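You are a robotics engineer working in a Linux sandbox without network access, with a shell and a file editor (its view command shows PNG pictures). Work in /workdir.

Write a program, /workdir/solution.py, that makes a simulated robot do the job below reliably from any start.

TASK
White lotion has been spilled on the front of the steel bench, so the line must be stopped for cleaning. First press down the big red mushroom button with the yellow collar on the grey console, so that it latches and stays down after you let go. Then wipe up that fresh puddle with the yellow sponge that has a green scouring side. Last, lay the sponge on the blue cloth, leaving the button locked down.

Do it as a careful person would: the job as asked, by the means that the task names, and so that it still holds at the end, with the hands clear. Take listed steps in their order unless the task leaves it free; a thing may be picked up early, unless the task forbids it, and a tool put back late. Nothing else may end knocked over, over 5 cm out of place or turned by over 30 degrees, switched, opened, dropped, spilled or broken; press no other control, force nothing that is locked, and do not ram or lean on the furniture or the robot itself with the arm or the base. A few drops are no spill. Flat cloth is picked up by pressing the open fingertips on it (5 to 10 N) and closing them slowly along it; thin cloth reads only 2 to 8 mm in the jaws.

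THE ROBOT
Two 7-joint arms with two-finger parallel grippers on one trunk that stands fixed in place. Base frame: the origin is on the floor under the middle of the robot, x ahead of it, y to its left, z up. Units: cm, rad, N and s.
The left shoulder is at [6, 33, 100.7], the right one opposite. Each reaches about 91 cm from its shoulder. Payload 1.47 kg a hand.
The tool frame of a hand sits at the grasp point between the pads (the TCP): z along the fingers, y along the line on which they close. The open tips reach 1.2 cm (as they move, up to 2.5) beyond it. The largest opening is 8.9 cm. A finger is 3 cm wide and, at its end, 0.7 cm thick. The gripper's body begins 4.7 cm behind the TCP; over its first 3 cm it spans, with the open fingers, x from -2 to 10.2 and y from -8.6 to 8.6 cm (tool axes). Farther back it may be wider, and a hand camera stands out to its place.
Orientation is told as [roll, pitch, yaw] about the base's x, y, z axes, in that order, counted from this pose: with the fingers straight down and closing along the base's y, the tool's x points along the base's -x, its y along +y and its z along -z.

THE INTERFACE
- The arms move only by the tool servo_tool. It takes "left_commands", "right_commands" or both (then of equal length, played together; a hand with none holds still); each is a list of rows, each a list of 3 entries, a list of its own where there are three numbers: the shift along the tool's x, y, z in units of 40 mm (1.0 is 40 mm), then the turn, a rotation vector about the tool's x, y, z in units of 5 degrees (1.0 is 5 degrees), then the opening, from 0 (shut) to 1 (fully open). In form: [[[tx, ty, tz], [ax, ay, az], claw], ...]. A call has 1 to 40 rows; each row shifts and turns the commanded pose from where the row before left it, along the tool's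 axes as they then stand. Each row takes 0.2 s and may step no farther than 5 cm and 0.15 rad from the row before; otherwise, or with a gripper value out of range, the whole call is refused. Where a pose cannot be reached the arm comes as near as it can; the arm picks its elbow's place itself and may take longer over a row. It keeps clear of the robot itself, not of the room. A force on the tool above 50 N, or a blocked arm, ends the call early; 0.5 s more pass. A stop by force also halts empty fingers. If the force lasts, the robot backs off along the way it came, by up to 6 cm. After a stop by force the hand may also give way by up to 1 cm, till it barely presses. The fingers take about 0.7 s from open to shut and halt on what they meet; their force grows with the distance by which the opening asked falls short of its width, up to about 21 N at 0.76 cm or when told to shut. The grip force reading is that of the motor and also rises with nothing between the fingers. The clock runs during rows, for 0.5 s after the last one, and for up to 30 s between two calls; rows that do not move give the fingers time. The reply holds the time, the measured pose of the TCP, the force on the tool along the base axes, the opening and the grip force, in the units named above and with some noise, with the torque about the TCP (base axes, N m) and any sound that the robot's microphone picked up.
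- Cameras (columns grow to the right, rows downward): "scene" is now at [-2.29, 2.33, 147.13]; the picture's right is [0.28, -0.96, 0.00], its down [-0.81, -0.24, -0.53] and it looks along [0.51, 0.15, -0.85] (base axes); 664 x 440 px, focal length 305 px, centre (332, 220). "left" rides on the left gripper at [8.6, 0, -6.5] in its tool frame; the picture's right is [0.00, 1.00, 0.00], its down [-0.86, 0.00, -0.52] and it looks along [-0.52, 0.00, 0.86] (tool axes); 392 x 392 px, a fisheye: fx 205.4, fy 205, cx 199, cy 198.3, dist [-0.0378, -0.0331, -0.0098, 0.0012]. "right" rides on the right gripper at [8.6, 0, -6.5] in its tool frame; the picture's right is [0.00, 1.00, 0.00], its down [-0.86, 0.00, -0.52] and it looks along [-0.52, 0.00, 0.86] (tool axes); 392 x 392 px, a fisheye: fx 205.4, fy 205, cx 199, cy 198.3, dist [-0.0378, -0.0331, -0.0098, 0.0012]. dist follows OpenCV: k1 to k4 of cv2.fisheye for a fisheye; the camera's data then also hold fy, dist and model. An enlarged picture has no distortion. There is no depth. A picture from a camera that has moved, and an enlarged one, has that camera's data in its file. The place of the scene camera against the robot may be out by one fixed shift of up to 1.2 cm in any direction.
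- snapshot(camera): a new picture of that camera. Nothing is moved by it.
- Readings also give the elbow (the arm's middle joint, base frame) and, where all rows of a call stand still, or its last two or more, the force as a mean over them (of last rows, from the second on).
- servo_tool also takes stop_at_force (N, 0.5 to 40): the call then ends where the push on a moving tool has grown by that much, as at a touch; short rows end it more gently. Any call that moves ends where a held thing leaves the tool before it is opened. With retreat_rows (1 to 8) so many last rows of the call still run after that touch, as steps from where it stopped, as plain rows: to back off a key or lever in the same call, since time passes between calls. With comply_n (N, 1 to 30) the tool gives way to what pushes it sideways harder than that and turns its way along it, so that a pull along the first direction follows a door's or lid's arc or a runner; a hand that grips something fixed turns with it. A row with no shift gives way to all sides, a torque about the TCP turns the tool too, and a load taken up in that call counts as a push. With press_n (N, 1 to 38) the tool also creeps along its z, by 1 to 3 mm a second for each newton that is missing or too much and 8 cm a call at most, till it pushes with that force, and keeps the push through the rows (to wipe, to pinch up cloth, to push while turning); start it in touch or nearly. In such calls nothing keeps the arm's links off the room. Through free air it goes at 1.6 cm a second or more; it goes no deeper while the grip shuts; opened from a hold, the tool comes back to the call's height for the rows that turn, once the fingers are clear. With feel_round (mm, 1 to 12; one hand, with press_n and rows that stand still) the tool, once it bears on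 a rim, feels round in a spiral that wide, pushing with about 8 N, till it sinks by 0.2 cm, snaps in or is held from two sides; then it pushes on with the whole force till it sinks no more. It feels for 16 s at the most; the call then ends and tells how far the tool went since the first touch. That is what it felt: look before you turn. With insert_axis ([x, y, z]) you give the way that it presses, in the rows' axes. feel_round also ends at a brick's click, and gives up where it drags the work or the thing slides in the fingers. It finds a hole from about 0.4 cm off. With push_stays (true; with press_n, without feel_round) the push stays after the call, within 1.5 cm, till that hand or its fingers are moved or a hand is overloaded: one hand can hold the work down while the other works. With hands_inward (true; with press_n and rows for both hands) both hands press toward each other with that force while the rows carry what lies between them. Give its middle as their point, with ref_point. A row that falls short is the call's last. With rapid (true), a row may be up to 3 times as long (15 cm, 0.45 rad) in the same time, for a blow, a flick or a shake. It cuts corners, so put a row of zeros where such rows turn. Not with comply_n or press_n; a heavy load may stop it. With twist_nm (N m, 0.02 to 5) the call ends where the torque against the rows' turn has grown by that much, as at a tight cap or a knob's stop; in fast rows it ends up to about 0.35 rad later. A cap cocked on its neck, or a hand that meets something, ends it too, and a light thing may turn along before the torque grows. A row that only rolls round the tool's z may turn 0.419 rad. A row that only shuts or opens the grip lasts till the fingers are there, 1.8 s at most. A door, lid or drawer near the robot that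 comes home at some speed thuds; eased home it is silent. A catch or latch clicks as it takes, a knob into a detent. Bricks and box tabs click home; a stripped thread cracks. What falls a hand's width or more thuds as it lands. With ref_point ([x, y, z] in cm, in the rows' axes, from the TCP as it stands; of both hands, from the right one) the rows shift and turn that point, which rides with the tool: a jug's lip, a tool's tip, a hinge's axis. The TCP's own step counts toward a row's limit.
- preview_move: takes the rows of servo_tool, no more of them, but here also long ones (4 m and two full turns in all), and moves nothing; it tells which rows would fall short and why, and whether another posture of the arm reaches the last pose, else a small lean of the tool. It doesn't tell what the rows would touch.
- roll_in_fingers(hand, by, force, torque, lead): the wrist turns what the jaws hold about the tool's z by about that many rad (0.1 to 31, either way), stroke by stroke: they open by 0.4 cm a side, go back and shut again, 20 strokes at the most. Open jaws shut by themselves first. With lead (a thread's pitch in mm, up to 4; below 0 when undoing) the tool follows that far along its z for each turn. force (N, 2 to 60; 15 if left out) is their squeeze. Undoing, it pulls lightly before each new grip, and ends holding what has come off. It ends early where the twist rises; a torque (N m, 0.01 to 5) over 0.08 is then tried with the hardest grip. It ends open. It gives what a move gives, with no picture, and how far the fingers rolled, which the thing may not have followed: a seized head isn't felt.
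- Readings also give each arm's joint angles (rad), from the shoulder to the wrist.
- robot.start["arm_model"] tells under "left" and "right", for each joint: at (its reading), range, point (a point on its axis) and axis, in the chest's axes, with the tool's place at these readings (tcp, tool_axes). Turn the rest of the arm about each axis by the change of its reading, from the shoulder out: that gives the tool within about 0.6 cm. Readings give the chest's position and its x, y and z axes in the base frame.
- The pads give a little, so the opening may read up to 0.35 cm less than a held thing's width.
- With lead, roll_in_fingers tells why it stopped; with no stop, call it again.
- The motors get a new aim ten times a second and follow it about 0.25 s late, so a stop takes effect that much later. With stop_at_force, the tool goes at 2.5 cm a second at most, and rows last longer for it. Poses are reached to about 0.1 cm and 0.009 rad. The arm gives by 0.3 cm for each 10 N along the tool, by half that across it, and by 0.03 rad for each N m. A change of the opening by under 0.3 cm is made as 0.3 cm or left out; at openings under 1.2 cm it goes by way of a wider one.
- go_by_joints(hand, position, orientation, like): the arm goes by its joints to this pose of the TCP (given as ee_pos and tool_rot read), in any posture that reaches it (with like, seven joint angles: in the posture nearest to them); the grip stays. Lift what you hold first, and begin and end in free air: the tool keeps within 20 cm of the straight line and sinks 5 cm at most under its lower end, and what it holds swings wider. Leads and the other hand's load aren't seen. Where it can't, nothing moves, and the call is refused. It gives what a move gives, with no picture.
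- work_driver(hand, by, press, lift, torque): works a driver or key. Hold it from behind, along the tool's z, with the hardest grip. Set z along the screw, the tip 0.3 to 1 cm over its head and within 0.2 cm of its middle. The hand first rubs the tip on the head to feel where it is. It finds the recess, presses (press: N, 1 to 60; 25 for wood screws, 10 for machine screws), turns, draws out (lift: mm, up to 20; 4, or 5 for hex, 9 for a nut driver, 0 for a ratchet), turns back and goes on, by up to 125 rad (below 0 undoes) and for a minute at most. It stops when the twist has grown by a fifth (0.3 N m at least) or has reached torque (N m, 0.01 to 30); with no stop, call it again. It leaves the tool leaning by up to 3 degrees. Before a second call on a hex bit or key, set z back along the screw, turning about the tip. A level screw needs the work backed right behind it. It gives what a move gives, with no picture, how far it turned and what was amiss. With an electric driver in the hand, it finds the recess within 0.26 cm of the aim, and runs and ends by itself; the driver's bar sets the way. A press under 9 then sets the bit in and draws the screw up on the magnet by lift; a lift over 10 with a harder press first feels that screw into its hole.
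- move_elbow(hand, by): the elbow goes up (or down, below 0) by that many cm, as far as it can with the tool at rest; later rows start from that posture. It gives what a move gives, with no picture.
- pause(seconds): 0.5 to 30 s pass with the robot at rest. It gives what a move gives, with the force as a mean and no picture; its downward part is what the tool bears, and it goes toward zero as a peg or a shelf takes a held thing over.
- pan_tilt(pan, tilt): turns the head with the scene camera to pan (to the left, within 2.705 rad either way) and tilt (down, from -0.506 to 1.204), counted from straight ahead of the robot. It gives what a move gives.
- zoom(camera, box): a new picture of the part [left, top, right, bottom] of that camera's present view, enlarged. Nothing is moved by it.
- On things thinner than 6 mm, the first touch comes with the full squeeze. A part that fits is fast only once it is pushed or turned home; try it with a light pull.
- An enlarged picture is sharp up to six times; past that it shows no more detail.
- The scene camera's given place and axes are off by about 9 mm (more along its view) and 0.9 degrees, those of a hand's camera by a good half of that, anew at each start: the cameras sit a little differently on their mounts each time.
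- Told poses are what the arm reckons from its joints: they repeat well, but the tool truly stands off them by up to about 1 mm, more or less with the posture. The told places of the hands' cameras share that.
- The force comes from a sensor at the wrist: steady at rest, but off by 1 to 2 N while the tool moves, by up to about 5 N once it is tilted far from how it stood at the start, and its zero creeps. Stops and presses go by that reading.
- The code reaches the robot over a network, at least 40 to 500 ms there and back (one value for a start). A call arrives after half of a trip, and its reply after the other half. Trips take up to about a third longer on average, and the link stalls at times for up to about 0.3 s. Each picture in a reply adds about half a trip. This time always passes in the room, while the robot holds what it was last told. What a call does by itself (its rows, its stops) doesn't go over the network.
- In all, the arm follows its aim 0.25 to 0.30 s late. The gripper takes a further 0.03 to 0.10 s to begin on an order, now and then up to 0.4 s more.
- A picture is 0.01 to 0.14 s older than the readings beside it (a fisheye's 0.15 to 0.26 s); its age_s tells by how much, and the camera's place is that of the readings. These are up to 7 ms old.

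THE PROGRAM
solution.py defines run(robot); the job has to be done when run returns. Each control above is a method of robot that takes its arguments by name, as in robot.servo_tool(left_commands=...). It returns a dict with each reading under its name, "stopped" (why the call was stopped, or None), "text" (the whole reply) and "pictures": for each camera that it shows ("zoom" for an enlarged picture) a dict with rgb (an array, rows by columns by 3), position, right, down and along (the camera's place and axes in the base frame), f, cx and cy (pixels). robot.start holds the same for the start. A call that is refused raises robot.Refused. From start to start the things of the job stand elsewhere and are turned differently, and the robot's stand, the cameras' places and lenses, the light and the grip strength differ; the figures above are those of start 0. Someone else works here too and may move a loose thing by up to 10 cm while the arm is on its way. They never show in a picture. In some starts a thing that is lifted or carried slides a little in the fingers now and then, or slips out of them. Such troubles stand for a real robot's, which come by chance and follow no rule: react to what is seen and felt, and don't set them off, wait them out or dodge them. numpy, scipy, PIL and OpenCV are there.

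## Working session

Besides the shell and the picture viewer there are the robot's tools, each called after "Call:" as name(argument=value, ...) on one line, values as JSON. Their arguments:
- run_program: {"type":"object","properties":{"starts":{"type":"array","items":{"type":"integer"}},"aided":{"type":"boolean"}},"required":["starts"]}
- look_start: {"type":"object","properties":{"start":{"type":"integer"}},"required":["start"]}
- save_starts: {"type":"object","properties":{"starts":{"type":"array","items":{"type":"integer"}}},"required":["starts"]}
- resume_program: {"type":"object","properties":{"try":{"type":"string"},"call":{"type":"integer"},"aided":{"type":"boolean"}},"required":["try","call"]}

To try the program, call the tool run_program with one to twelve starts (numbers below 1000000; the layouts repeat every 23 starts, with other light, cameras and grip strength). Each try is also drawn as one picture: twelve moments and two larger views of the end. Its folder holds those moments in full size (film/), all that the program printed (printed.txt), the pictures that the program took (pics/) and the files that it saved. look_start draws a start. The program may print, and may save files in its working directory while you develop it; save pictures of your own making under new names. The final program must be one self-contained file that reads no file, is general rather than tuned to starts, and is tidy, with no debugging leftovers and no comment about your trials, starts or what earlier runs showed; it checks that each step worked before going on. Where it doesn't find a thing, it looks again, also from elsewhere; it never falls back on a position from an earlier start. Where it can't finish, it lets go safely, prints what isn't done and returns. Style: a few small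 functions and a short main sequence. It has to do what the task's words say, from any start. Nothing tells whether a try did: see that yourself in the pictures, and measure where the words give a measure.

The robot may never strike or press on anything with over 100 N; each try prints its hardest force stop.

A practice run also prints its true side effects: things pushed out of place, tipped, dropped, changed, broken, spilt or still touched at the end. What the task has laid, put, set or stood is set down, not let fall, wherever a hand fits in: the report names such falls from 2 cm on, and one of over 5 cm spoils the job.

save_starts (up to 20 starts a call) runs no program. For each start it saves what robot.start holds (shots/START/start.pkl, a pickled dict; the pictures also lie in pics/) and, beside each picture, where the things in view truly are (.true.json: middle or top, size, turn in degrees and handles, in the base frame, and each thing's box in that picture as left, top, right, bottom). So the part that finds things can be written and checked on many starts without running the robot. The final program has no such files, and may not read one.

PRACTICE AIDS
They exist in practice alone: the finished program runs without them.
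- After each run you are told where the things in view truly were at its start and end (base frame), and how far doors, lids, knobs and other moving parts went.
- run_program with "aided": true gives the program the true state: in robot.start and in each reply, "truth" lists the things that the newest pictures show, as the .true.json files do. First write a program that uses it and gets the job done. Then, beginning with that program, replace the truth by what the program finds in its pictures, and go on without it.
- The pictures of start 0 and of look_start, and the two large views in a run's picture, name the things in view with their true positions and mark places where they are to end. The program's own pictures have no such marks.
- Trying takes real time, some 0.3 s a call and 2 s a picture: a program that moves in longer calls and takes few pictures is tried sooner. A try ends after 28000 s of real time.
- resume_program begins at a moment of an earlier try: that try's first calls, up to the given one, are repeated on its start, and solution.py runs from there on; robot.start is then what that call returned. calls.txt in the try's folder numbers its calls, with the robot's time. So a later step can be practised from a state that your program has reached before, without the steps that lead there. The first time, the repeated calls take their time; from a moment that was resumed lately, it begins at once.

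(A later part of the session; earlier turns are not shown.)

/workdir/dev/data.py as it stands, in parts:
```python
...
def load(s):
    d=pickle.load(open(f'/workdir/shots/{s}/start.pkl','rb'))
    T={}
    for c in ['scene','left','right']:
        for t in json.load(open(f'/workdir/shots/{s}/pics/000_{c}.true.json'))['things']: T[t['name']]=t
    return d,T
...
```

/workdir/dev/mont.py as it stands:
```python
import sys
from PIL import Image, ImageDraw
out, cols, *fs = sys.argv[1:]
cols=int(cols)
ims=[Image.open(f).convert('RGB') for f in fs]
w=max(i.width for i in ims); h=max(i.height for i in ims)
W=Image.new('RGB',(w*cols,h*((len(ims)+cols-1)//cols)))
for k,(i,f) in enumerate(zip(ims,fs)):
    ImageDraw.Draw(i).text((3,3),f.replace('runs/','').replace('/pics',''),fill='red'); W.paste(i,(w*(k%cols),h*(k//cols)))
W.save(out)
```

```bash
cd /workdir && sed -n '17,200p' runs/012_start101/log.txt | grep -v snapshot | cut -c1-200
```

```text
  31.2 press_stop/push_button/move                    r  2 p[71.26, -27.29, 100.32] yaw-1.56 F[0.3, 0.1, -0.6] o0.0 g17.0 j4=0.91 j7=-1.31 e[30, -35, 119] 
  35.3 press_stop/rest/move                           r 16 p[35.8, -55.93, 112.09] yaw-1.57 F[0.0, 0.4, -0.4] o0.0 g16.8 j4=1.93 j7=-2.33 e[5, -28, 130] 
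  41.4 wipe_puddle/rest/move                          l 27 p[35.97, 16.0, 112.04] yaw3.14 F[0.1, 0.0, 0.0] o8.87 g0.0 j4=2.02 j7=0.43 e[-2, 34, 129] 
          > find_sponge [42.28 37.99 88.2 ] 9.5x6.4 yaw 149
          > find_sponge [42.73 38.28 88.2 ] 9.2x6.4 yaw 148
          > find_cloth [ 41.67 -14.26  85.  ] 21.4x21.1 yaw 93
          > find_cloth [ 41.06 -12.53  85.  ] 20.4x20.3 yaw 1
          > find_puddle (234, array([15., 42.]), array([16.5, 53.8]))
          > find_cloth [ 41.14 -13.54  85.  ] 20.4x20.3 yaw 1
  44.4 wipe_puddle/pick_sponge/grip/wait              l  6 p[35.98, 16.01, 112.03] yaw3.14 F[0.2, -0.2, 0.0] o8.87 g0.1 j4=2.02 j7=0.43 e[-2, 34, 129] 
  45.3 wipe_puddle/pick_sponge/move                   l  1 p[35.96, 16.02, 112.04] yaw-3.14 F[0.1, 0.0, 0.2] o8.87 g0.0 j4=2.02 j7=0.44 e[-2, 34, 129] 
          > find_sponge [42.23 37.96 88.2 ] 9.5x6.4 yaw 149
  50.6 pick_sponge/hover_over_sponge/move             l 22 p[42.27, 37.93, 100.2] yaw-0.54 F[-0.3, -0.3, 0.0] o8.87 g0.1 j4=2.30 j7=2.39 e[1, 30, 130] 
          > find_sponge [41.89 36.86 88.2 ] 9.8x6.7 yaw 149
  52.1 pick_sponge/hover_over_sponge/move             l  3 p[41.85, 36.86, 93.17] yaw-0.55 F[-0.1, 0.1, -0.4] o8.87 g0.1 j4=2.48 j7=2.40 e[2, 30, 130] 
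          > find_sponge [42.2  36.67 88.2 ] 10.2x6.9 yaw 149
  59.1 wipe_puddle/pick_sponge/feel_down              l 40 p[41.96, 36.91, 86.05] yaw-0.55 F[-0.1, 0.2, 0.5] o8.87 g0.3 j4=2.59 j7=2.42 e[6, 31, 130] TOUCH
  60.0 wipe_puddle/pick_sponge/move                   l  1 p[41.93, 36.92, 87.92] yaw-0.55 F[0.1, -0.1, 0.0] o8.87 g0.1 j4=2.56 j7=2.42 e[4, 31, 130] 
          > find_sponge None
  62.1 wipe_puddle/pick_sponge/grip/wait              l  6 p[41.93, 36.91, 87.91] yaw-0.55 F[-0.1, -0.1, 0.0] o8.87 g0.1 j4=2.56 j7=2.42 e[4, 31, 130] 
  63.4 wipe_puddle/pick_sponge/move                   l  3 p[41.87, 36.9, 96.88] yaw-0.55 F[-0.1, 0.3, -0.2] o8.87 g0.0 j4=2.40 j7=2.40 e[1, 29, 130] 
          > find_sponge [42.14 36.74 88.05] 10.0x6.8 yaw 149
  64.7 pick_sponge/hover_over_sponge/move             l  2 p[42.21, 36.7, 93.08] yaw-0.55 F[-0.1, -0.1, -0.1] o8.87 g0.1 j4=2.47 j7=2.41 e[2, 30, 130] 
          > find_sponge [42.23 36.58 88.05] 10.3x7.0 yaw 149
  71.6 wipe_puddle/pick_sponge/feel_down              l 40 p[42.22, 36.71, 86.05] yaw-0.55 F[-0.1, -0.2, 0.6] o8.87 g0.2 j4=2.57 j7=2.44 e[6, 31, 130] TOUCH
  72.5 wipe_puddle/pick_sponge/move                   l  1 p[42.21, 36.72, 87.91] yaw-0.55 F[-0.1, 0.1, -0.1] o8.87 g0.1 j4=2.56 j7=2.42 e[5, 31, 130] 
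          > find_sponge None
  74.6 wipe_puddle/pick_sponge/grip/wait              l  6 p[42.22, 36.72, 87.9] yaw-0.54 F[0.1, 0.0, -0.3] o8.87 g0.0 j4=2.56 j7=2.42 e[5, 31, 130] 
  75.9 wipe_puddle/pick_sponge/move                   l  3 p[42.16, 36.73, 96.84] yaw-0.55 F[0.1, 0.2, -0.1] o8.87 g0.1 j4=2.39 j7=2.41 e[1, 30, 130] 
          > find_sponge [42.08 36.77 88.05] 10.0x6.8 yaw 149
  77.2 pick_sponge/hover_over_sponge/move             l  2 p[42.15, 36.78, 93.09] yaw-0.54 F[0.1, 0.1, 0.2] o8.87 g0.1 j4=2.47 j7=2.42 e[2, 30, 130] 
          > find_sponge [42.27 36.61 88.05] 10.4x7.0 yaw 149
  84.1 wipe_puddle/pick_sponge/feel_down              l 40 p[42.14, 36.79, 86.06] yaw-0.54 F[-0.2, 0.1, 0.3] o8.87 g0.2 j4=2.58 j7=2.44 e[6, 31, 130] TOUCH
  85.0 wipe_puddle/pick_sponge/move                   l  1 p[42.11, 36.78, 87.95] yaw-0.54 F[0.0, 0.1, -0.1] o8.87 g0.1 j4=2.56 j7=2.43 e[5, 31, 130] 
          > find_sponge None
  87.2 wipe_puddle/pick_sponge/grip/wait              l  6 p[42.11, 36.77, 87.94] yaw-0.54 F[0.0, 0.1, -0.3] o8.87 g0.1 j4=2.56 j7=2.43 e[5, 31, 130] 
  88.4 wipe_puddle/pick_sponge/move                   l  3 p[42.1, 36.77, 96.82] yaw-0.54 F[-0.3, -0.4, -0.4] o8.87 g0.0 j4=2.40 j7=2.41 e[1, 30, 130] 
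          > find_sponge [42.04 36.77 88.06] 10.0x6.8 yaw 149
  89.8 pick_sponge/hover_over_sponge/move             l  2 p[42.13, 36.79, 93.14] yaw-0.55 F[-0.1, -0.2, -0.1] o8.87 g0.0 j4=2.46 j7=2.41 e[2, 30, 130] 
          > find_sponge [42.23 36.61 88.06] 10.4x7.0 yaw 149
  96.8 wipe_puddle/pick_sponge/feel_down              l 40 p[42.11, 36.77, 86.04] yaw-0.55 F[-0.3, -0.3, 0.3] o8.87 g0.0 j4=2.58 j7=2.43 e[6, 31, 130] TOUCH
  97.7 wipe_puddle/pick_sponge/move                   l  1 p[42.05, 36.8, 87.97] yaw-0.54 F[-0.5, -0.4, -0.3] o8.87 g0.0 j4=2.56 j7=2.42 e[5, 31, 130] 
          > find_sponge None
  99.8 let_go/grip/wait                               l  6 p[42.03, 36.78, 87.97] yaw-0.54 F[-0.2, -0.1, -0.2] o8.87 g0.1 j4=2.56 j7=2.42 e[5, 31, 130] 
 101.5 let_go                                         l  5 p[42.05, 36.76, 100.04] yaw-0.55 F[0.1, -0.2, -0.3] o8.87 g0.1 j4=2.32 j7=2.40 e[0, 29, 130] 
 102.4 let_go                                         r  1 p[35.83, -55.9, 112.09] yaw-1.56 F[0.0, 0.3, -0.2] o0.0 g16.5 j4=1.93 j7=-2.33 e[5, -28, 130] 
Not done: wipe up the puddle, lay the sponge on the cloth (the sponge can't be gripped).
```

```bash
cd /workdir && sed -n '17,200p' runs/012_start105/log.txt | grep -v snapshot | cut -c1-200
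```

```text
  29.6 press_stop/push_button/move                    r  1 p[71.91, -27.48, 98.45] yaw-1.57 F[0.0, 0.2, -0.1] o0.0 g22.3 j4=0.89 j7=-1.29 e[31, -35, 117] 
  30.7 press_stop/rest/move                           r  1 p[71.9, -27.4, 99.92] yaw-1.57 F[-0.4, -0.3, -0.7] o0.0 g22.5 j4=0.85 j7=-1.30 e[31, -35, 117] 
  35.0 press_stop/rest/move                           r 16 p[35.97, -56.1, 112.04] yaw-1.57 F[0.2, 0.2, -0.5] o0.0 g22.5 j4=1.92 j7=-2.35 e[5, -27, 130] 
  41.3 wipe_puddle/rest/move                          l 27 p[35.97, 15.98, 112.03] yaw-3.14 F[0.0, -0.2, -0.1] o8.88 g0.0 j4=2.02 j7=0.47 e[-1, 35, 130] 
          > find_sponge [35.57 38.09 88.2 ] 9.1x6.2 yaw 147
          > find_sponge [36.45 38.83 88.2 ] 9.6x6.7 yaw 148
          > find_cloth [ 41.87 -13.51  85.  ] 20.8x20.3 yaw 92
          > find_cloth [ 43.9  -14.93  85.  ] 21.6x20.9 yaw 1
          > find_puddle (857, array([37. ,  4.8]), array([44.5, 14. ]))
          > find_cloth [ 42.45 -14.59  85.  ] 21.6x20.9 yaw 1
  45.6 wipe_puddle/pick_sponge/grip/wait              l  6 p[35.97, 15.99, 112.04] yaw-3.14 F[0.1, -0.2, 0.1] o8.88 g0.1 j4=2.02 j7=0.47 e[-1, 35, 130] 
  46.6 wipe_puddle/pick_sponge/move                   l  1 p[35.97, 16.0, 112.04] yaw-3.14 F[0.1, -0.2, -0.1] o8.88 g0.0 j4=2.02 j7=0.47 e[-1, 35, 130] 
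          > find_sponge [35.56 38.09 88.2 ] 9.1x6.2 yaw 147
  52.4 pick_sponge/hover_over_sponge/move             l 22 p[35.62, 38.1, 100.22] yaw-0.57 F[-0.1, -0.3, 0.0] o8.88 g0.0 j4=2.48 j7=2.31 e[-6, 28, 128] 
          > find_sponge [34.15 38.99 88.2 ] 9.1x6.3 yaw 147
  54.4 pick_sponge/hover_over_sponge/move             l  3 p[34.14, 38.97, 93.22] yaw-0.58 F[0.0, -0.2, 0.2] o8.88 g0.1 j4=2.69 j7=2.26 e[-6, 28, 127] 
          > find_sponge [34.03 39.08 88.2 ] 9.1x6.2 yaw 147
  61.8 wipe_puddle/pick_sponge/feel_down              l 40 p[34.2, 39.0, 86.06] yaw-0.58 F[-0.3, -0.2, 0.9] o8.88 g0.3 j4=2.81 j7=2.27 e[-2, 29, 129] TOUCH
  62.8 wipe_puddle/pick_sponge/move                   l  1 p[34.15, 39.0, 87.95] yaw-0.58 F[0.0, -0.2, 0.1] o8.88 g0.0 j4=2.79 j7=2.26 e[-3, 28, 129] 
          > find_sponge [33.96 39.08 88.06] 9.2x6.2 yaw 147
  65.8 wipe_puddle/pick_sponge/grip/wait              l  6 p[34.28, 39.02, 88.12] yaw-0.58 F[-0.2, -0.1, 3.3] o4.84 g7.0 j4=2.79 j7=2.26 e[-3, 28, 129] 
  67.5 wipe_puddle/stroke/carry                       l  4 p[34.18, 39.0, 90.97] yaw-0.58 F[0.0, -0.3, -0.2] o4.8 g6.7 j4=2.73 j7=2.26 e[-5, 28, 128] 
  72.8 wipe_puddle/stroke/carry                       l 22 p[40.72, 1.0, 91.19] yaw3.14 F[0.2, -0.1, -0.1] o4.8 g6.2 j4=2.13 j7=0.78 e[12, 29, 130] 
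  76.5 stroke/set_down/feel_down                      l 16 p[40.76, 1.01, 88.26] yaw-3.14 F[-0.3, 0.0, 1.9] o4.8 g6.3 j4=2.16 j7=0.80 e[13, 28, 129] TOUCH
  77.9 wipe_puddle/stroke/wait                        l  3 p[40.73, 1.0, 88.18] yaw-3.14 F[0.2, -0.1, 2.6] o4.8 g7.2 j4=2.17 j7=0.81 e[13, 28, 129] 
  86.8 wipe_puddle/stroke                             l 40 p[40.71, 8.05, 88.01] yaw-3.14 F[0.0, -2.0, 4.0] o4.84 g6.9 j4=2.33 j7=0.61 e[10, 30, 130] 
  95.7 wipe_puddle/stroke                             l 40 p[40.78, 15.3, 87.99] yaw-3.14 F[-0.1, -2.1, 3.8] o4.84 g7.2 j4=2.46 j7=0.42 e[6, 31, 130] 
  97.9 wipe_puddle/stroke                             l  7 p[40.79, 16.55, 88.0] yaw-3.14 F[-0.3, -1.9, 3.9] o4.84 g6.7 j4=2.48 j7=0.39 e[6, 32, 130] 
  99.6 wipe_puddle/inspect/carry                      l  4 p[40.68, 16.7, 90.96] yaw-3.14 F[-0.3, -0.1, -0.4] o4.8 g6.5 j4=2.43 j7=0.38 e[4, 32, 130] 
 102.1 wipe_puddle/inspect/carry                      l  8 p[40.8, 30.98, 91.18] yaw3.14 F[-0.1, -0.3, -0.2] o4.8 g5.9 j4=2.55 j7=0.04 e[1, 33, 130] 
       wipe_puddle/inspect/close_up                   zoom {'camera': 'scene', 'box': [259, 191, 355, 252]}
          > find_marks ((1936, array([34.8, 15.6]), array([42.8, 20.5])), 'box', [33.5, 1.2], [48.0, 22.0], np.float64(84.86))
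          > find_cloth [ 42.54 -14.62  84.86] 21.6x21.0 yaw 1
 106.4 wipe_puddle/stroke/carry                       l 10 p[38.78, 12.02, 91.29] yaw3.14 F[0.0, -0.2, -0.2] o4.8 g6.0 j4=2.42 j7=0.49 e[4, 32, 130] 
 110.2 stroke/set_down/feel_down                      l 17 p[38.85, 11.96, 88.31] yaw3.14 F[0.1, -0.2, 1.5] o4.8 g6.2 j4=2.46 j7=0.51 e[6, 31, 130] TOUCH
 111.7 wipe_puddle/stroke/wait                        l  3 p[38.86, 11.96, 88.21] yaw3.14 F[-0.1, -0.1, 2.5] o4.8 g6.6 j4=2.46 j7=0.51 e[6, 31, 130] 
 120.7 wipe_puddle/stroke                             l 40 p[38.93, 19.08, 88.01] yaw3.14 F[-0.2, -2.2, 3.8] o4.84 g7.5 j4=2.57 j7=0.33 e[3, 32, 130] 
 125.9 wipe_puddle/stroke                             l 22 p[38.93, 23.08, 87.99] yaw3.14 F[-0.1, -2.2, 3.9] o4.84 g7.3 j4=2.62 j7=0.23 e[2, 32, 130] 
 127.8 wipe_puddle/inspect/carry                      l  4 p[38.79, 23.2, 90.99] yaw3.14 F[-0.1, -0.3, -0.4] o4.8 g5.2 j4=2.57 j7=0.23 e[0, 33, 130] 
 130.2 wipe_puddle/inspect/carry                      l  8 p[40.79, 37.46, 91.16] yaw3.14 F[0.0, -0.3, -0.4] o4.8 g5.5 j4=2.54 j7=-0.11 e[2, 33, 130] 
       wipe_puddle/inspect/close_up                   zoom {'camera': 'scene', 'box': [234, 190, 355, 252]}
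          > find_marks ((51, array([40.5, 26.4]), array([40.9, 27. ])), 'box', [33.5, 1.2], [48.0, 28.5], np.float64(84.86))
          > find_cloth [ 42.56 -14.62  84.86] 21.6x21.0 yaw 1
 134.2 wipe_puddle/stroke/carry                       l  8 p[40.77, 22.72, 91.17] yaw3.14 F[0.0, -0.3, -0.3] o4.8 g6.6 j4=2.51 j7=0.24 e[2, 33, 130] 
 137.9 stroke/set_down/feel_down                      l 16 p[40.84, 22.7, 88.32] yaw3.14 F[0.0, -0.3, 1.2] o4.8 g6.4 j4=2.54 j7=0.24 e[4, 32, 130] TOUCH
 139.4 wipe_puddle/stroke/wait                        l  3 p[40.84, 22.71, 88.17] yaw3.14 F[-0.2, -0.2, 2.7] o4.84 g7.0 j4=2.55 j7=0.24 e[4, 32, 130] 
 147.9 wipe_puddle/stroke                             l 38 p[40.83, 29.48, 88.04] yaw3.14 F[-0.1, -2.0, 3.6] o4.84 g7.0 j4=2.60 j7=0.07 e[3, 33, 130] 
 149.6 wipe_puddle/inspect/carry                      l  4 p[40.82, 29.61, 90.98] yaw3.14 F[-0.2, -0.3, -0.3] o4.8 g5.8 j4=2.55 j7=0.08 e[1, 33, 130] 
 152.1 wipe_puddle/inspect/carry                      l  8 p[40.67, 43.98, 91.1] yaw3.14 F[0.0, -0.4, -0.2] o4.8 g6.2 j4=2.50 j7=-0.26 e[3, 33, 130] 
       wipe_puddle/inspect/close_up                   zoom {'camera': 'scene', 'box': [209, 188, 355, 252]}
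          > find_marks ((13, array([33.9, 25.3]), array([42.1, 33.7])), 'box', [33.5, 1.2], [48.0, 35.0], np.float64(84.86))
          > find_cloth [ 42.56 -14.62  84.86] 21.6x21.0 yaw 1
 156.7 wipe_puddle/stroke/carry                       l 11 p[37.43, 22.92, 91.16] yaw-3.14 F[0.0, -0.4, -0.5] o4.8 g6.0 j4=2.61 j7=0.23 e[-1, 33, 130] 
 160.4 stroke/set_down/feel_down                      l 16 p[37.45, 22.94, 88.34] yaw-3.14 F[0.1, -0.4, 1.2] o4.8 g6.3 j4=2.65 j7=0.24 e[0, 33, 130] TOUCH
 161.9 wipe_puddle/stroke/wait                        l  3 p[37.49, 22.94, 88.22] yaw-3.14 F[0.1, -0.4, 2.6] o4.84 g6.9 j4=2.65 j7=0.24 e[0, 33, 130] 
 170.8 wipe_puddle/stroke                             l 40 p[37.47, 30.04, 87.99] yaw3.14 F[-0.2, -2.5, 4.0] o4.84 g6.8 j4=2.71 j7=0.06 e[-1, 33, 130] 
 178.4 wipe_puddle/stroke                             l 34 p[37.42, 36.21, 88.0] yaw3.14 F[-0.3, -2.6, 3.9] o4.84 g7.2 j4=2.71 j7=-0.09 e[-1, 33, 130] 
 180.1 wipe_puddle/inspect/carry                      l  4 p[37.39, 36.29, 90.97] yaw-3.14 F[-0.3, -0.6, -0.5] o4.8 g6.0 j4=2.65 j7=-0.09 e[-2, 33, 129] 
 182.6 wipe_puddle/inspect/carry                      l  8 p[40.67, 50.77, 91.29] yaw-3.14 F[-0.1, -0.5, -0.2] o4.8 g6.2 j4=2.42 j7=-0.41 e[4, 34, 130] 
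       wipe_puddle/inspect/close_up                   zoom {'camera': 'scene', 'box': [183, 186, 355, 252]}
          > find_marks ((41, array([35.8, 30.4]), array([42.2, 37.6])), 'box', [33.5, 1.2], [48.0, 41.7], np.float64(84.86))
          > find_cloth [ 42.56 -14.62  84.86] 21.6x21.0 yaw 1
 187.6 wipe_puddle/stroke/carry                       l 13 p[39.09, 26.67, 91.19] yaw-3.14 F[-0.1, -0.3, -0.4] o4.8 g6.2 j4=2.58 j7=0.14 e[0, 33, 130] 
 191.2 stroke/set_down/feel_down                      l 16 p[39.1, 26.68, 88.29] yaw-3.14 F[-0.2, -0.6, 1.3] o4.8 g6.4 j4=2.63 j7=0.14 e[1, 33, 130] TOUCH
 192.7 wipe_puddle/stroke/wait                        l  3 p[39.09, 26.69, 88.18] yaw-3.14 F[-0.4, -0.5, 2.2] o4.84 g6.8 j4=2.63 j7=0.14 e[1, 33, 130] 
 201.6 wipe_puddle/stroke                             l 40 p[39.09, 33.81, 87.97] yaw3.14 F[-0.5, -2.5, 4.1] o4.84 g7.0 j4=2.66 j7=-0.03 e[1, 33, 130] 
 209.4 wipe_puddle/stroke                             l 35 p[39.13, 40.11, 87.95] yaw-3.14 F[-0.4, -2.5, 4.2] o4.84 g7.4 j4=2.63 j7=-0.18 e[2, 33, 130] 
 211.2 wipe_puddle/inspect/carry                      l  4 p[39.0, 40.22, 91.09] yaw-3.14 F[-0.2, -0.4, -0.4] o4.8 g5.8 j4=2.59 j7=-0.17 e[0, 33, 130] 
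 213.6 wipe_puddle/inspect/carry                      l  8 p[40.77, 54.67, 91.08] yaw-3.14 F[-0.4, -0.4, -0.4] o4.8 g6.2 j4=2.35 j7=-0.51 e[7, 35, 130] 
       wipe_puddle/inspect/close_up                   zoom {'camera': 'scene', 'box': [168, 185, 355, 252]}
          > find_marks ((6, array([42.1, 25.5]), array([42.1, 25.6])), 'box', [33.5, 1.2], [48.0, 45.6], np.float64(84.86))
          > find_cloth [ 42.56 -14.62  84.86] 21.6x21.0 yaw 1
 219.3 wipe_puddle/stroke/carry                       l 17 p[42.09, 21.74, 91.24] yaw3.13 F[-0.1, -0.4, -0.4] o4.8 g5.9 j4=2.45 j7=0.25 e[4, 32, 130] 
 223.1 stroke/set_down/feel_down                      l 16 p[42.12, 21.72, 88.25] yaw3.13 F[-0.4, -0.3, 1.4] o4.8 g6.6 j4=2.50 j7=0.26 e[5, 32, 130] TOUCH
 224.6 wipe_puddle/stroke/wait                        l  3 p[42.14, 21.73, 88.17] yaw3.14 F[-0.6, -0.2, 2.7] o4.84 g6.7 j4=2.51 j7=0.26 e[6, 32, 130] 
 232.7 wipe_puddle/stroke                             l 36 p[42.16, 28.19, 88.01] yaw3.13 F[-0.7, -1.9, 3.9] o4.84 g7.1 j4=2.55 j7=0.10 e[5, 33, 130] 
 234.3 wipe_puddle/inspect/carry                      l  4 p[42.05, 28.25, 90.99] yaw3.13 F[-0.2, -0.2, -0.4] o4.8 g5.3 j4=2.50 j7=0.10 e[3, 33, 130] 
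 238.0 wipe_puddle/inspect/carry                      l 14 p[40.72, 54.79, 91.12] yaw-3.14 F[-0.1, -0.3, -0.4] o4.8 g5.8 j4=2.35 j7=-0.52 e[7, 35, 130] 
       wipe_puddle/inspect/close_up                   zoom {'camera': 'scene', 'box': [168, 185, 355, 252]}
          > find_marks ((1, array([41.9, 24.9]), array([41.9, 24.9])), 'box', [33.5, 1.2], [48.0, 45.6], np.float64(84.86))
          > find_cloth [ 42.56 -14.62  84.86] 21.6x21.0 yaw 1
 247.3 lay_sponge/put_on_cloth/carry                  l 35 p[42.75, -14.56, 90.98] yaw-3.14 F[-0.1, -0.3, -0.3] o4.8 g6.4 j4=1.54 j7=1.06 e[21, 21, 124] 
          > find_cloth [ 42.27 -14.63  84.86] 21.1x21.0 yaw 1
 251.3 put_on_cloth/set_down/feel_down                l 15 p[42.78, -14.65, 88.27] yaw-3.14 F[-0.2, -0.1, 1.5] o4.8 g6.9 j4=1.58 j7=1.08 e[21, 21, 123] TOUCH
 253.8 lay_sponge/put_on_cloth/grip/wait              l  6 p[42.77, -14.63, 88.26] yaw-3.14 F[-0.1, -0.4, -0.1] o8.88 g0.1 j4=1.58 j7=1.08 e[21, 21, 123] 
 256.2 lay_sponge/put_on_cloth/move                   l  7 p[42.76, -14.56, 106.92] yaw-3.14 F[-0.2, -0.2, 0.0] o8.88 g0.0 j4=1.10 j7=1.03 e[19, 20, 124] 
          > find_sponge [ 42.96 -14.6   88.06] 9.1x6.2 yaw 179
          > find_cloth [ 42.05 -13.28  84.86] 20.3x20.2 yaw 92
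 259.8 lay_sponge/rest/move                           l 11 p[35.93, 16.1, 111.88] yaw-3.14 F[-0.2, -0.4, -0.2] o8.88 g0.0 j4=2.03 j7=0.44 e[-2, 34, 129] 
Done: the button is latched, the puddle is wiped up and the sponge lies on the cloth.
```

```bash
cd /workdir && ls runs/012_start101/pics | grep png | tr '\n' ' '; ls runs/012_start105/pics | grep png| tr '\n' ' '; python3 dev/mont.py dev/a.png 3 runs/012_start101/pics/02[3-9]_*.png runs/012_start101/pics/03[0-7]_*.png
```

```text
000_left.png 000_right.png 000_scene.png 003_scene.png 005_right.png 008_right.png 021_scene.png 022_left.png 023_scene.png 024_scene.png 027_left.png 030_left.png 032_left.png 036_left.png 039_left.png 042_left.png 046_left.png 049_left.png 052_left.png 056_left.png 059_left.png 062_left.png 066_left.png 000_left.png 000_right.png 000_scene.png 004_scene.png 006_right.png 009_right.png 023_scene.png 024_left.png 025_scene.png 026_scene.png 029_left.png 032_left.png 034_left.png 038_left.png 055_scene.png 056_zoom.png 057_scene.png 068_scene.png 069_zoom.png 070_scene.png 079_scene.png 080_zoom.png 081_scene.png 092_scene.png 093_zoom.png 094_scene.png 104_scene.png 105_zoom.png 106_scene.png 114_scene.png 115_zoom.png 116_scene.png 118_scene.png 122_left.png 
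```

View /workdir/dev/a.png

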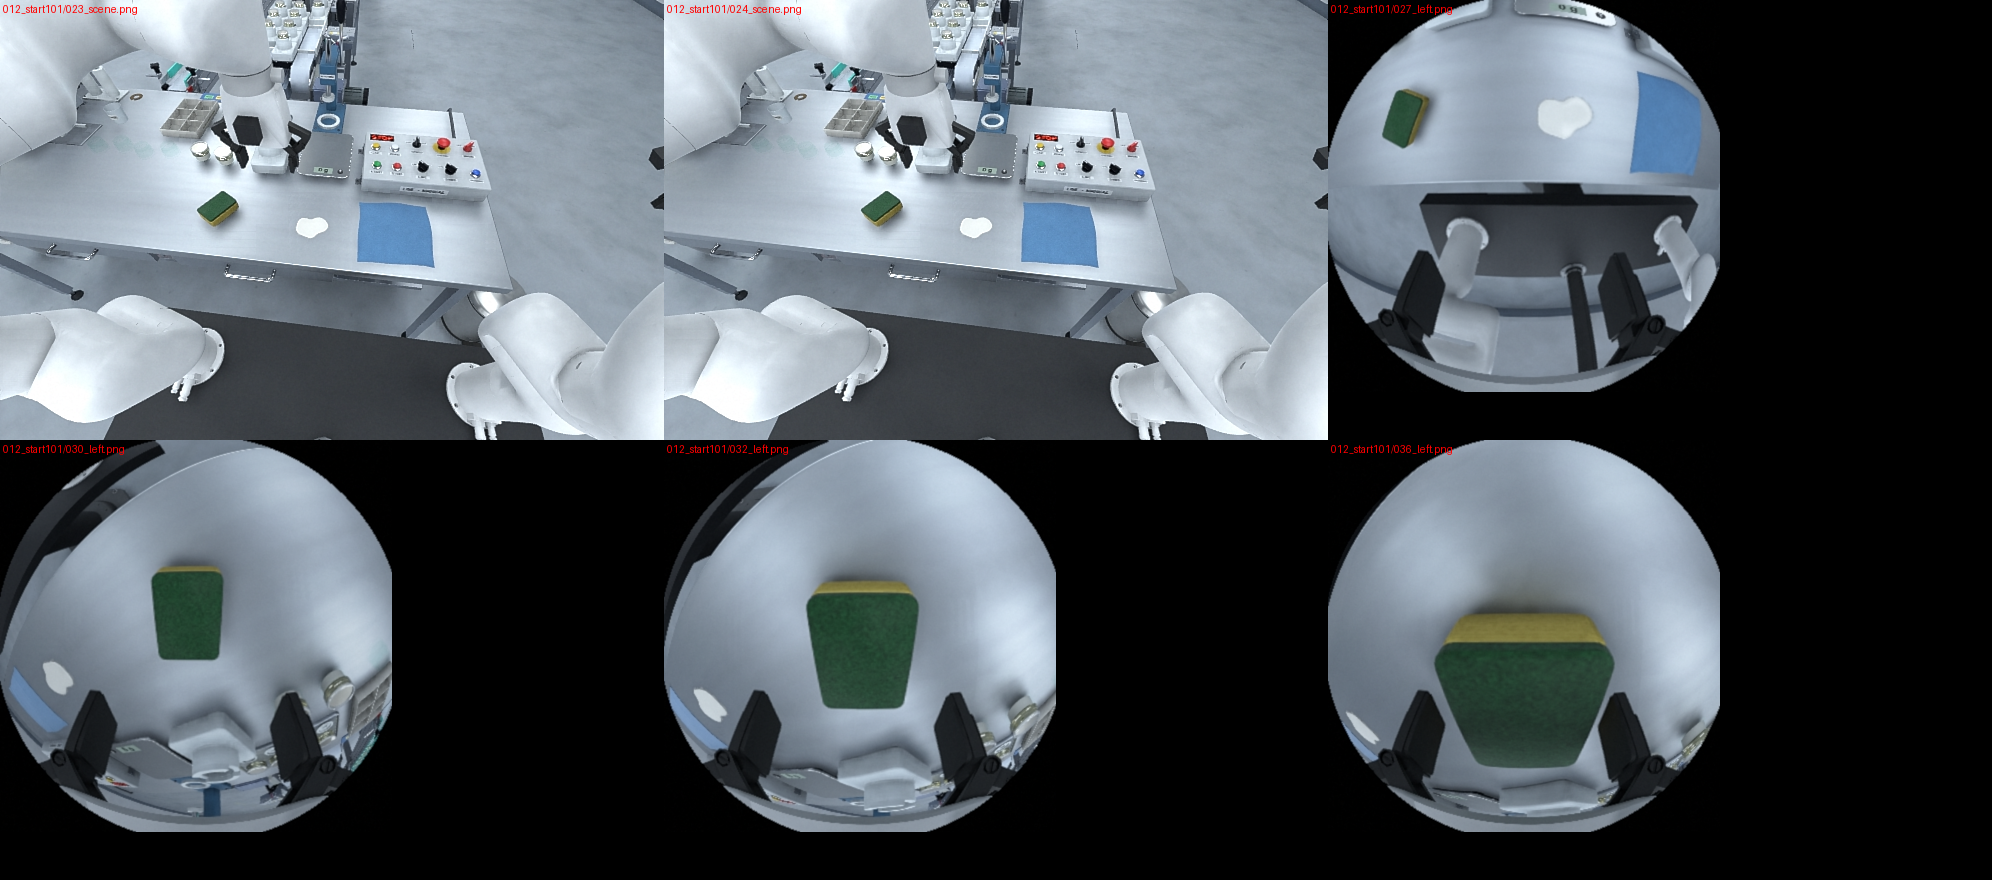

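```bash
cd /workdir && python3 dev/mont.py dev/a.png 2 runs/012_start105/pics/*zoom.png; for d in runs/012_*; do echo $d $(grep -E "find_puddle" $d/log.txt | cut -c24-100) ; grep -E "find_marks" $d/log.txt | cut -c23-90 | tr '\n' ' '; echo; done
```

```text
runs/012_start100 (756, array([32. , 5.2]), array([39., 14.]))
 ((2382, array([34. , 17.4]), array([38.2, 20. ])), 'box', [28.5, 1.  ((364, array([34.9, 24. ]), array([36.2, 25.3])), 'box', [28.5, 1.8  (0, 'box', [28.5, 1.8], [42.5, 33.3], np.float64(84.84)) 
runs/012_start101 (234, array([15., 42.]), array([16.5, 53.8]))

runs/012_start102 (790, array([31.5, 1. ]), array([38.8, 9.8]))
 ((1522, array([33.9, 14.5]), array([36.4, 17. ])), 'box', [28.0, -2  (0, 'box', [28.0, -2.5], [42.2, 25.0], np.float64(84.82)) 
runs/012_start103 (821, array([31.8, 10.8]), array([39.2, 19.8]))
 ((1523, array([34.3, 24.2]), array([37. , 26.6])), 'box', [28.2, 7.  (0, 'box', [28.2, 7.2], [42.8, 34.6], np.float64(84.82)) 
runs/012_start104 (831, array([37. , 4.8]), array([44.2, 13.8]))
 ((2104, array([39.5, 17.5]), array([43.1, 19.8])), 'box', [33.5, 1.  ((654, array([37.1, 24.4]), array([42.3, 27.7])), 'box', [33.5, 1.2  (0, 'box', [33.5, 1.2], [47.8, 35.7], np.float64(84.82)) 
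runs/012_start105 (857, array([37. , 4.8]), array([44.5, 14. ]))
 ((1936, array([34.8, 15.6]), array([42.8, 20.5])), 'box', [33.5, 1.  ((51, array([40.5, 26.4]), array([40.9, 27. ])), 'box', [33.5, 1.2]  ((13, array([33.9, 25.3]), array([42.1, 33.7])), 'box', [33.5, 1.2]  ((41, array([35.8, 30.4]), array([42.2, 37.6])), 'box', [33.5, 1.2]  ((6, array([42.1, 25.5]), array([42.1, 25.6])), 'box', [33.5, 1.2],  ((1, array([41.9, 24.9]), array([41.9, 24.9])), 'box', [33.5, 1.2], 
runs/012_start106 (775, array([31.2, 5.2]), array([38.5, 14. ]))
 ((1930, array([32.8, 18.1]), array([36.2, 20.2])), 'box', [27.8, 1.  ((211, array([34.2, 24.8]), array([35.4, 25.7])), 'box', [27.8, 1.8  ((4, array([35.1, 25.1]), array([35.2, 25.2])), 'box', [27.8, 1.8],  (0, 'box', [27.8, 1.8], [42.0, 33.7], np.float64(84.83)) 
runs/012_start107 (819, array([32. , 5.5]), array([39.2, 14.5]))
 ((1839, array([30.5, 14.8]), array([38. , 21.4])), 'box', [28.5, 2.  ((51, array([36.7, 27.6]), array([37.3, 27.9])), 'box', [28.5, 2.0]  ((4, array([36.8, 27.7]), array([36.9, 27.8])), 'box', [28.5, 2.0],  (0, 'box', [28.5, 2.0], [42.8, 35.9], np.float64(84.83)) 
runs/012_start108 (791, array([31.2, 10. ]), array([38.5, 19. ]))
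 ((1250, array([33.4, 23.1]), array([36.2, 25.2])), 'box', [27.8, 6.  ((83, array([35.1, 30. ]), array([35.8, 30.5])), 'box', [27.8, 6.5]  (0, 'box', [27.8, 6.5], [42.0, 38.5], np.float64(84.92)) 
runs/012_start109 (814, array([31.8, 5. ]), array([39., 14.]))
 ((1781, array([34.5, 17.7]), array([37.1, 20.3])), 'box', [28.2, 1.  ((357, array([35.9, 24.8]), array([37. , 25.9])), 'box', [28.2, 1.5  (0, 'box', [28.2, 1.5], [42.5, 33.9], np.float64(84.85)) 
runs/012_start110 (870, array([35.5, 0.5]), array([43. , 9.8]))
 ((2853, array([37.9,  9.1]), array([45.1, 17.7])), 'box', [32.0, -3  (0, 'box', [32.0, -3.0], [46.5, 25.7], np.float64(84.86)) 
runs/012_start111 (831, array([37.2, 10. ]), array([44.8, 19.2]))
 ((2248, array([35.5, 20.2]), array([43.3, 27.2])), 'box', [33.8, 6.  ((71, array([42.1, 27.9]), array([42.7, 32.5])), 'box', [33.8, 6.5]  ((16, array([42.2, 32.2]), array([42.4, 33.8])), 'box', [33.8, 6.5]  (0, 'box', [33.8, 6.5], [48.2, 41.8], np.float64(84.81)) 
```

View /workdir/dev/a.png

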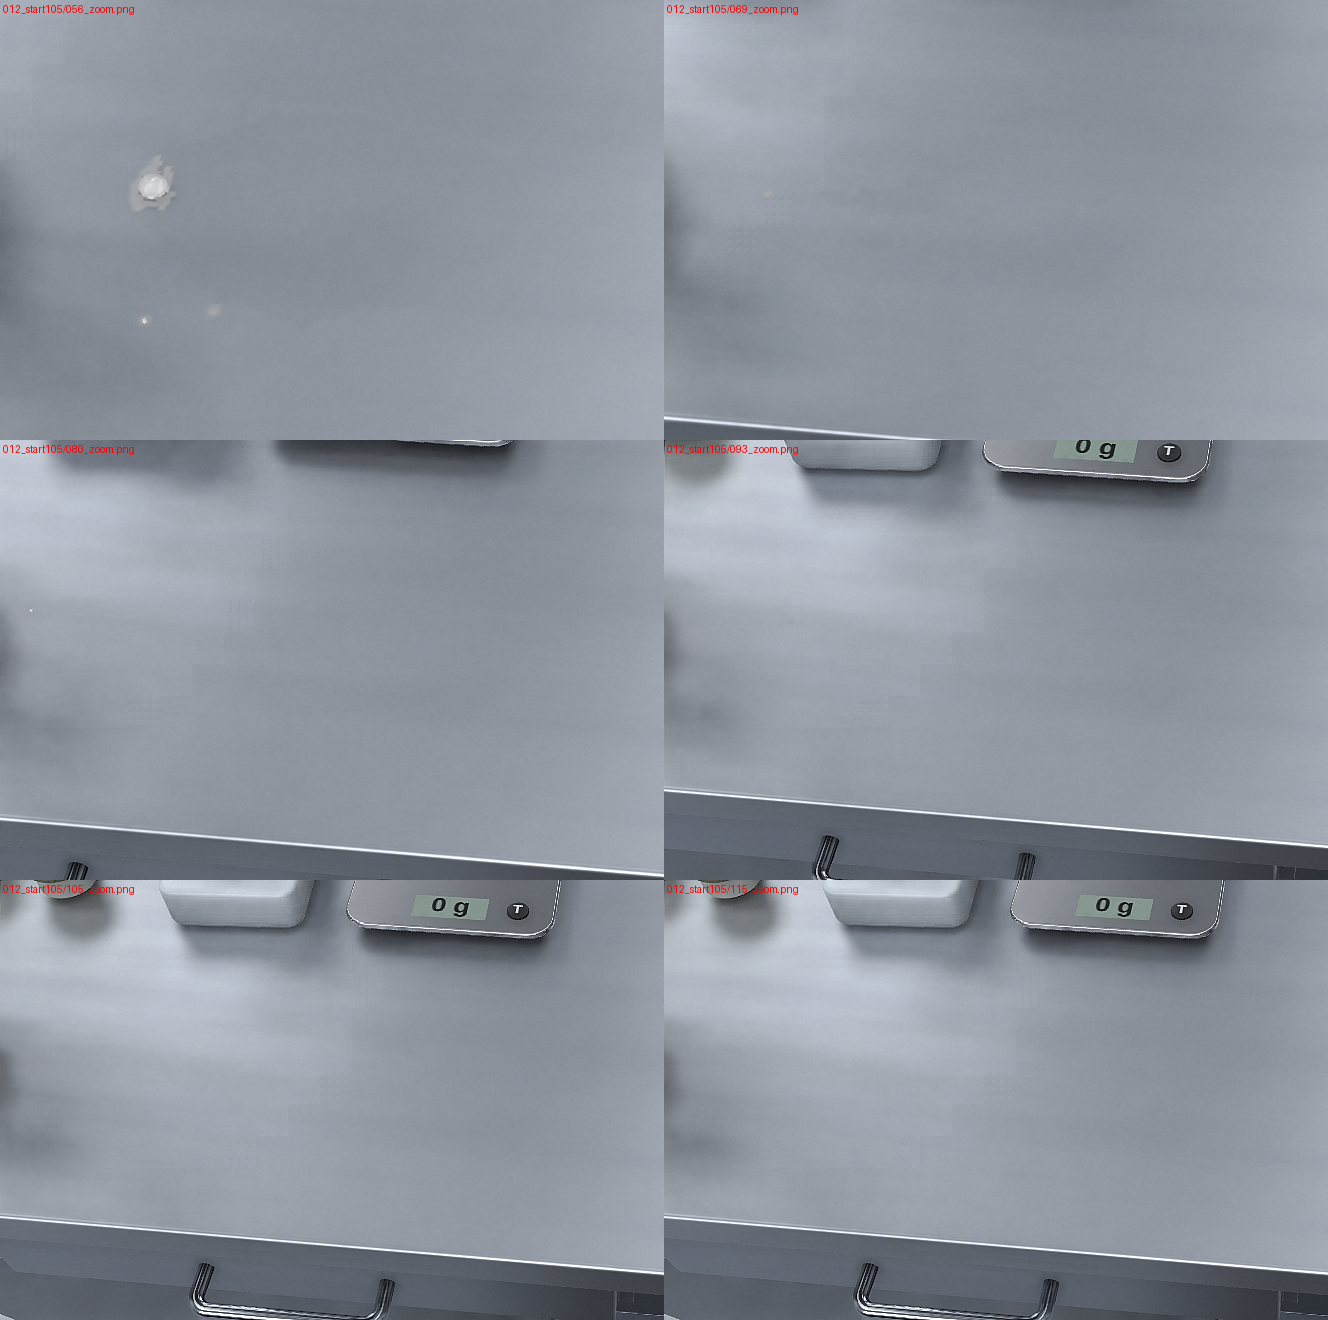

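```bash
cd /workdir && cat > dev/runs.py <<'E'
import glob,json,re,os,numpy as np
from PIL import Image
def pic(f):
    d=json.load(open(f[:-4]+'.json'))
    p={k:(np.array(v) if isinstance(v,list) else v) for k,v in d.items()}
    p['rgb']=np.array(Image.open(f).convert('RGB'))
    return p
def runs(pat='01[1-9]'): return sorted(glob.glob(f'/workdir/runs/{pat}_start*'))
E
cat runs/012_start101/pics/022_left.json; echo; cat runs/012_start105/pics/056_zoom.json; echo
for d in runs/01[12]_*; do echo $d $(grep -E "find_sponge" $d/log.txt | sed 's/.*find_sponge//; s/yaw.*//; s/ 88[.0-9 ]*\]/]/' | head -7| tr -s ' ' | tr '\n' ' ') ; done
```

```text
{"position": [44.65, 16.01, 118.56], "right": [-0.0038, -1.0, -0.0001], "down": [-0.854, 0.0032, 0.5203], "along": [-0.5203, 0.0021, -0.854], "f": 205.4, "cx": 199.0, "cy": 198.3, "fy": 205.0, "dist": [-0.0378, -0.0331, -0.0098, 0.0012], "model": "fisheye", "age_s": 0.23}
{"position": [-1.54, 0.86, 147.61], "right": [0.0988, -0.9951, 0.0], "down": [-0.81, -0.0804, -0.5809], "along": [0.578, 0.0574, -0.814], "f": 2012.7, "cx": 504.9, "cy": 209.6, "age_s": 0.125}
runs/011_start2 [29.97 33.31] 9.4x6.4 [30.31 35. ] 9.4x6.3 [29.96 33.29] 9.4x6.4 [30.13 32.55] 9.1x6.3 [30.04 32.56] 9.3x6.3 [30.43 32.82 87.99] 9.9x6.6 [ 37. -17.91 87.99] 9.3x6.3
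runs/011_start22 [27.62 39.64] 9.4x6.1 [29.5 41.62] 9.4x6.8 [27.61 39.61] 9.3x6.2 [27.87 40.41] 9.3x6.4 [27.9 40.38] 9.5x6.4 [28.06 40.19 87.99] 10.1x6.7 [ 36.75 -14.8 87.99] 9.3x6.3
runs/011_start5 [27.35 36.68] 9.3x6.3 [25.3 36.34] 9.2x6.1 [27.31 36.69] 9.3x6.3 [26.82 35.06] 9.2x6.3 [26.67 34.98] 9.3x6.2 [26.59 35.07] 9.6x6.4 [ 37.41 -11.41 ] 9.1x6.2
runs/011_start7 [42.53 37.85] 9.1x6.1 [44.08 39.02] 9.3x6.7 [42.52 37.83] 9.2x6.1 [41.75 37.85] 8.9x6.1 [41.67 37.95] 8.9x6.0 [41.52 38.18] 8.8x5.9 [ 36.58 -12.16 ] 8.9x6.1
runs/011_start71 [31.24 32.76] 9.2x6.4 [30.89 32.17] 9.7x6.4 [31.12 32.72] 9.5x6.4 [28.95 32.68] 9.1x6.2 [28.8 32.63] 9.2x6.2 [28.72 32.62] 9.3x6.2 [ 37.83 -18.97 ] 9.1x6.2
runs/011_start90 [33.86 24.6 ] 9.0x6.2 [33.13 24.96] 9.3x6.2 [33.86 24.61] 9.1x6.1 [33.4 25.01] 9.1x6.2 [33.31 24.97] 9.1x6.1 [33.09 24.96] 9.1x6.1 [ 42.19 -18.94 ] 9.1x6.2
runs/012_start100 [38.89 22.91] 9.1x6.2 [38.63 21.38] 8.9x6.0 [38.9 22.88] 9.1x6.2 [38.16 24.01] 9.0x6.1 [38.02 24.16] 8.9x6.0 [38.02 24.14] 9.1x6.0 [ 37.04 -13.32 ] 9.0x6.1
runs/012_start101 [42.28 37.99] 9.5x6.4 [42.73 38.28] 9.2x6.4 [42.23 37.96] 9.5x6.4 [41.89 36.86] 9.8x6.7 [42.2 36.67] 10.2x6.9 None [42.14 36.74] 10.0x6.8
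runs/012_start102 [36.23 25.82] 9.0x6.1 [36.89 26.32] 9.1x6.2 [36.25 25.8 ] 9.0x6.1 [35.74 25.88] 8.9x6.0 [35.66 25.95] 8.9x6.0 [35.61 26.09] 8.9x6.0 [ 37.43 -17.71 ] 9.0x6.1
runs/012_start103 [41.56 34.37] 8.9x5.9 [41.42 34.01] 9.5x6.6 [41.59 34.38] 8.9x5.9 [40.29 34.83] 8.8x6.0 [39.89 35.11] 8.6x5.8 [39.63 35.24] 8.5x5.6 [37.34 -7.98] 8.8x5.9
runs/012_start104 [33.78 35.29] 9.0x6.3 [33.27 36.42] 9.2x6.2 [33.75 35.29] 9.1x6.3 [32.68 35.33] 9.3x6.3 [32.65 35.27] 9.4x6.3 [32.74 35.31] 9.8x6.5 [ 42.2 -14.47 ] 9.1x6.3
runs/012_start105 [35.57 38.09] 9.1x6.2 [36.45 38.83] 9.6x6.7 [35.56 38.09] 9.1x6.2 [34.15 38.99] 9.1x6.3 [34.03 39.08] 9.1x6.2 [33.96 39.08] 9.2x6.2 [ 42.96 -14.6 ] 9.1x6.2
runs/012_start106 [42.62 32.64] 8.5x5.9 [43.95 34.65] 9.4x6.1 [42.56 32.6 ] 8.6x5.8 [42.73 33.91] 8.5x5.8 [42.36 33.7 ] 8.2x5.5 [41.85 33.32] 7.6x5.1 [ 36.74 -13.88 ] 8.5x5.8
runs/012_start107 [43.06 38.59] 9.3x6.3 [43.93 39.25] 9.3x6.5 [43.04 38.6 ] 9.2x6.3 [41.52 39.09] 9.2x6.3 [41.46 39.13] 9.2x6.3 [41.56 39.06] 9.5x6.4 [ 37. -13.36 ] 9.2x6.2
runs/012_start108 [37.52 30.63] 8.7x5.9 [37.98 31.49] 9.4x6.5 [37.46 30.63] 8.7x5.8 [37.29 31.89] 8.5x5.8 [37.02 31.89] 8.5x5.7 [36.3 32.08] 7.8x5.2 [36.53 -9.18] 8.7x5.9
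runs/012_start109 [30.95 26.35] 9.6x6.4 [30.46 27.1 ] 9.3x6.4 [30.94 26.35] 9.5x6.4 [30.24 26.39] 9.7x6.7 [30.5 26.4] 10.1x6.8 [31.16 26.29] 11.0x7.5 [ 37.14 -13.82 ] 9.6x6.5
runs/012_start110 [46.15 30.51] 9.3x6.3 [49.41 30.6 ] 9.6x6.7 [46.13 30.53] 9.2x6.4 [46.09 29.94] 9.1x6.2 [45.9 29.93] 9.1x6.1 [45.88 30.01] 9.2x6.2 [ 40.69 -18.09 ] 9.1x6.2
runs/012_start111 [35.39 37.41] 9.2x6.1 [33.49 38.41] 9.4x6.4 [35.3 37.49] 9.2x6.1 [33.95 38.49] 9.2x6.3 [33.98 38.45] 9.4x6.4 [33.98 38.34] 9.9x6.5 [42.99 -8.45] 9.2x6.3
```

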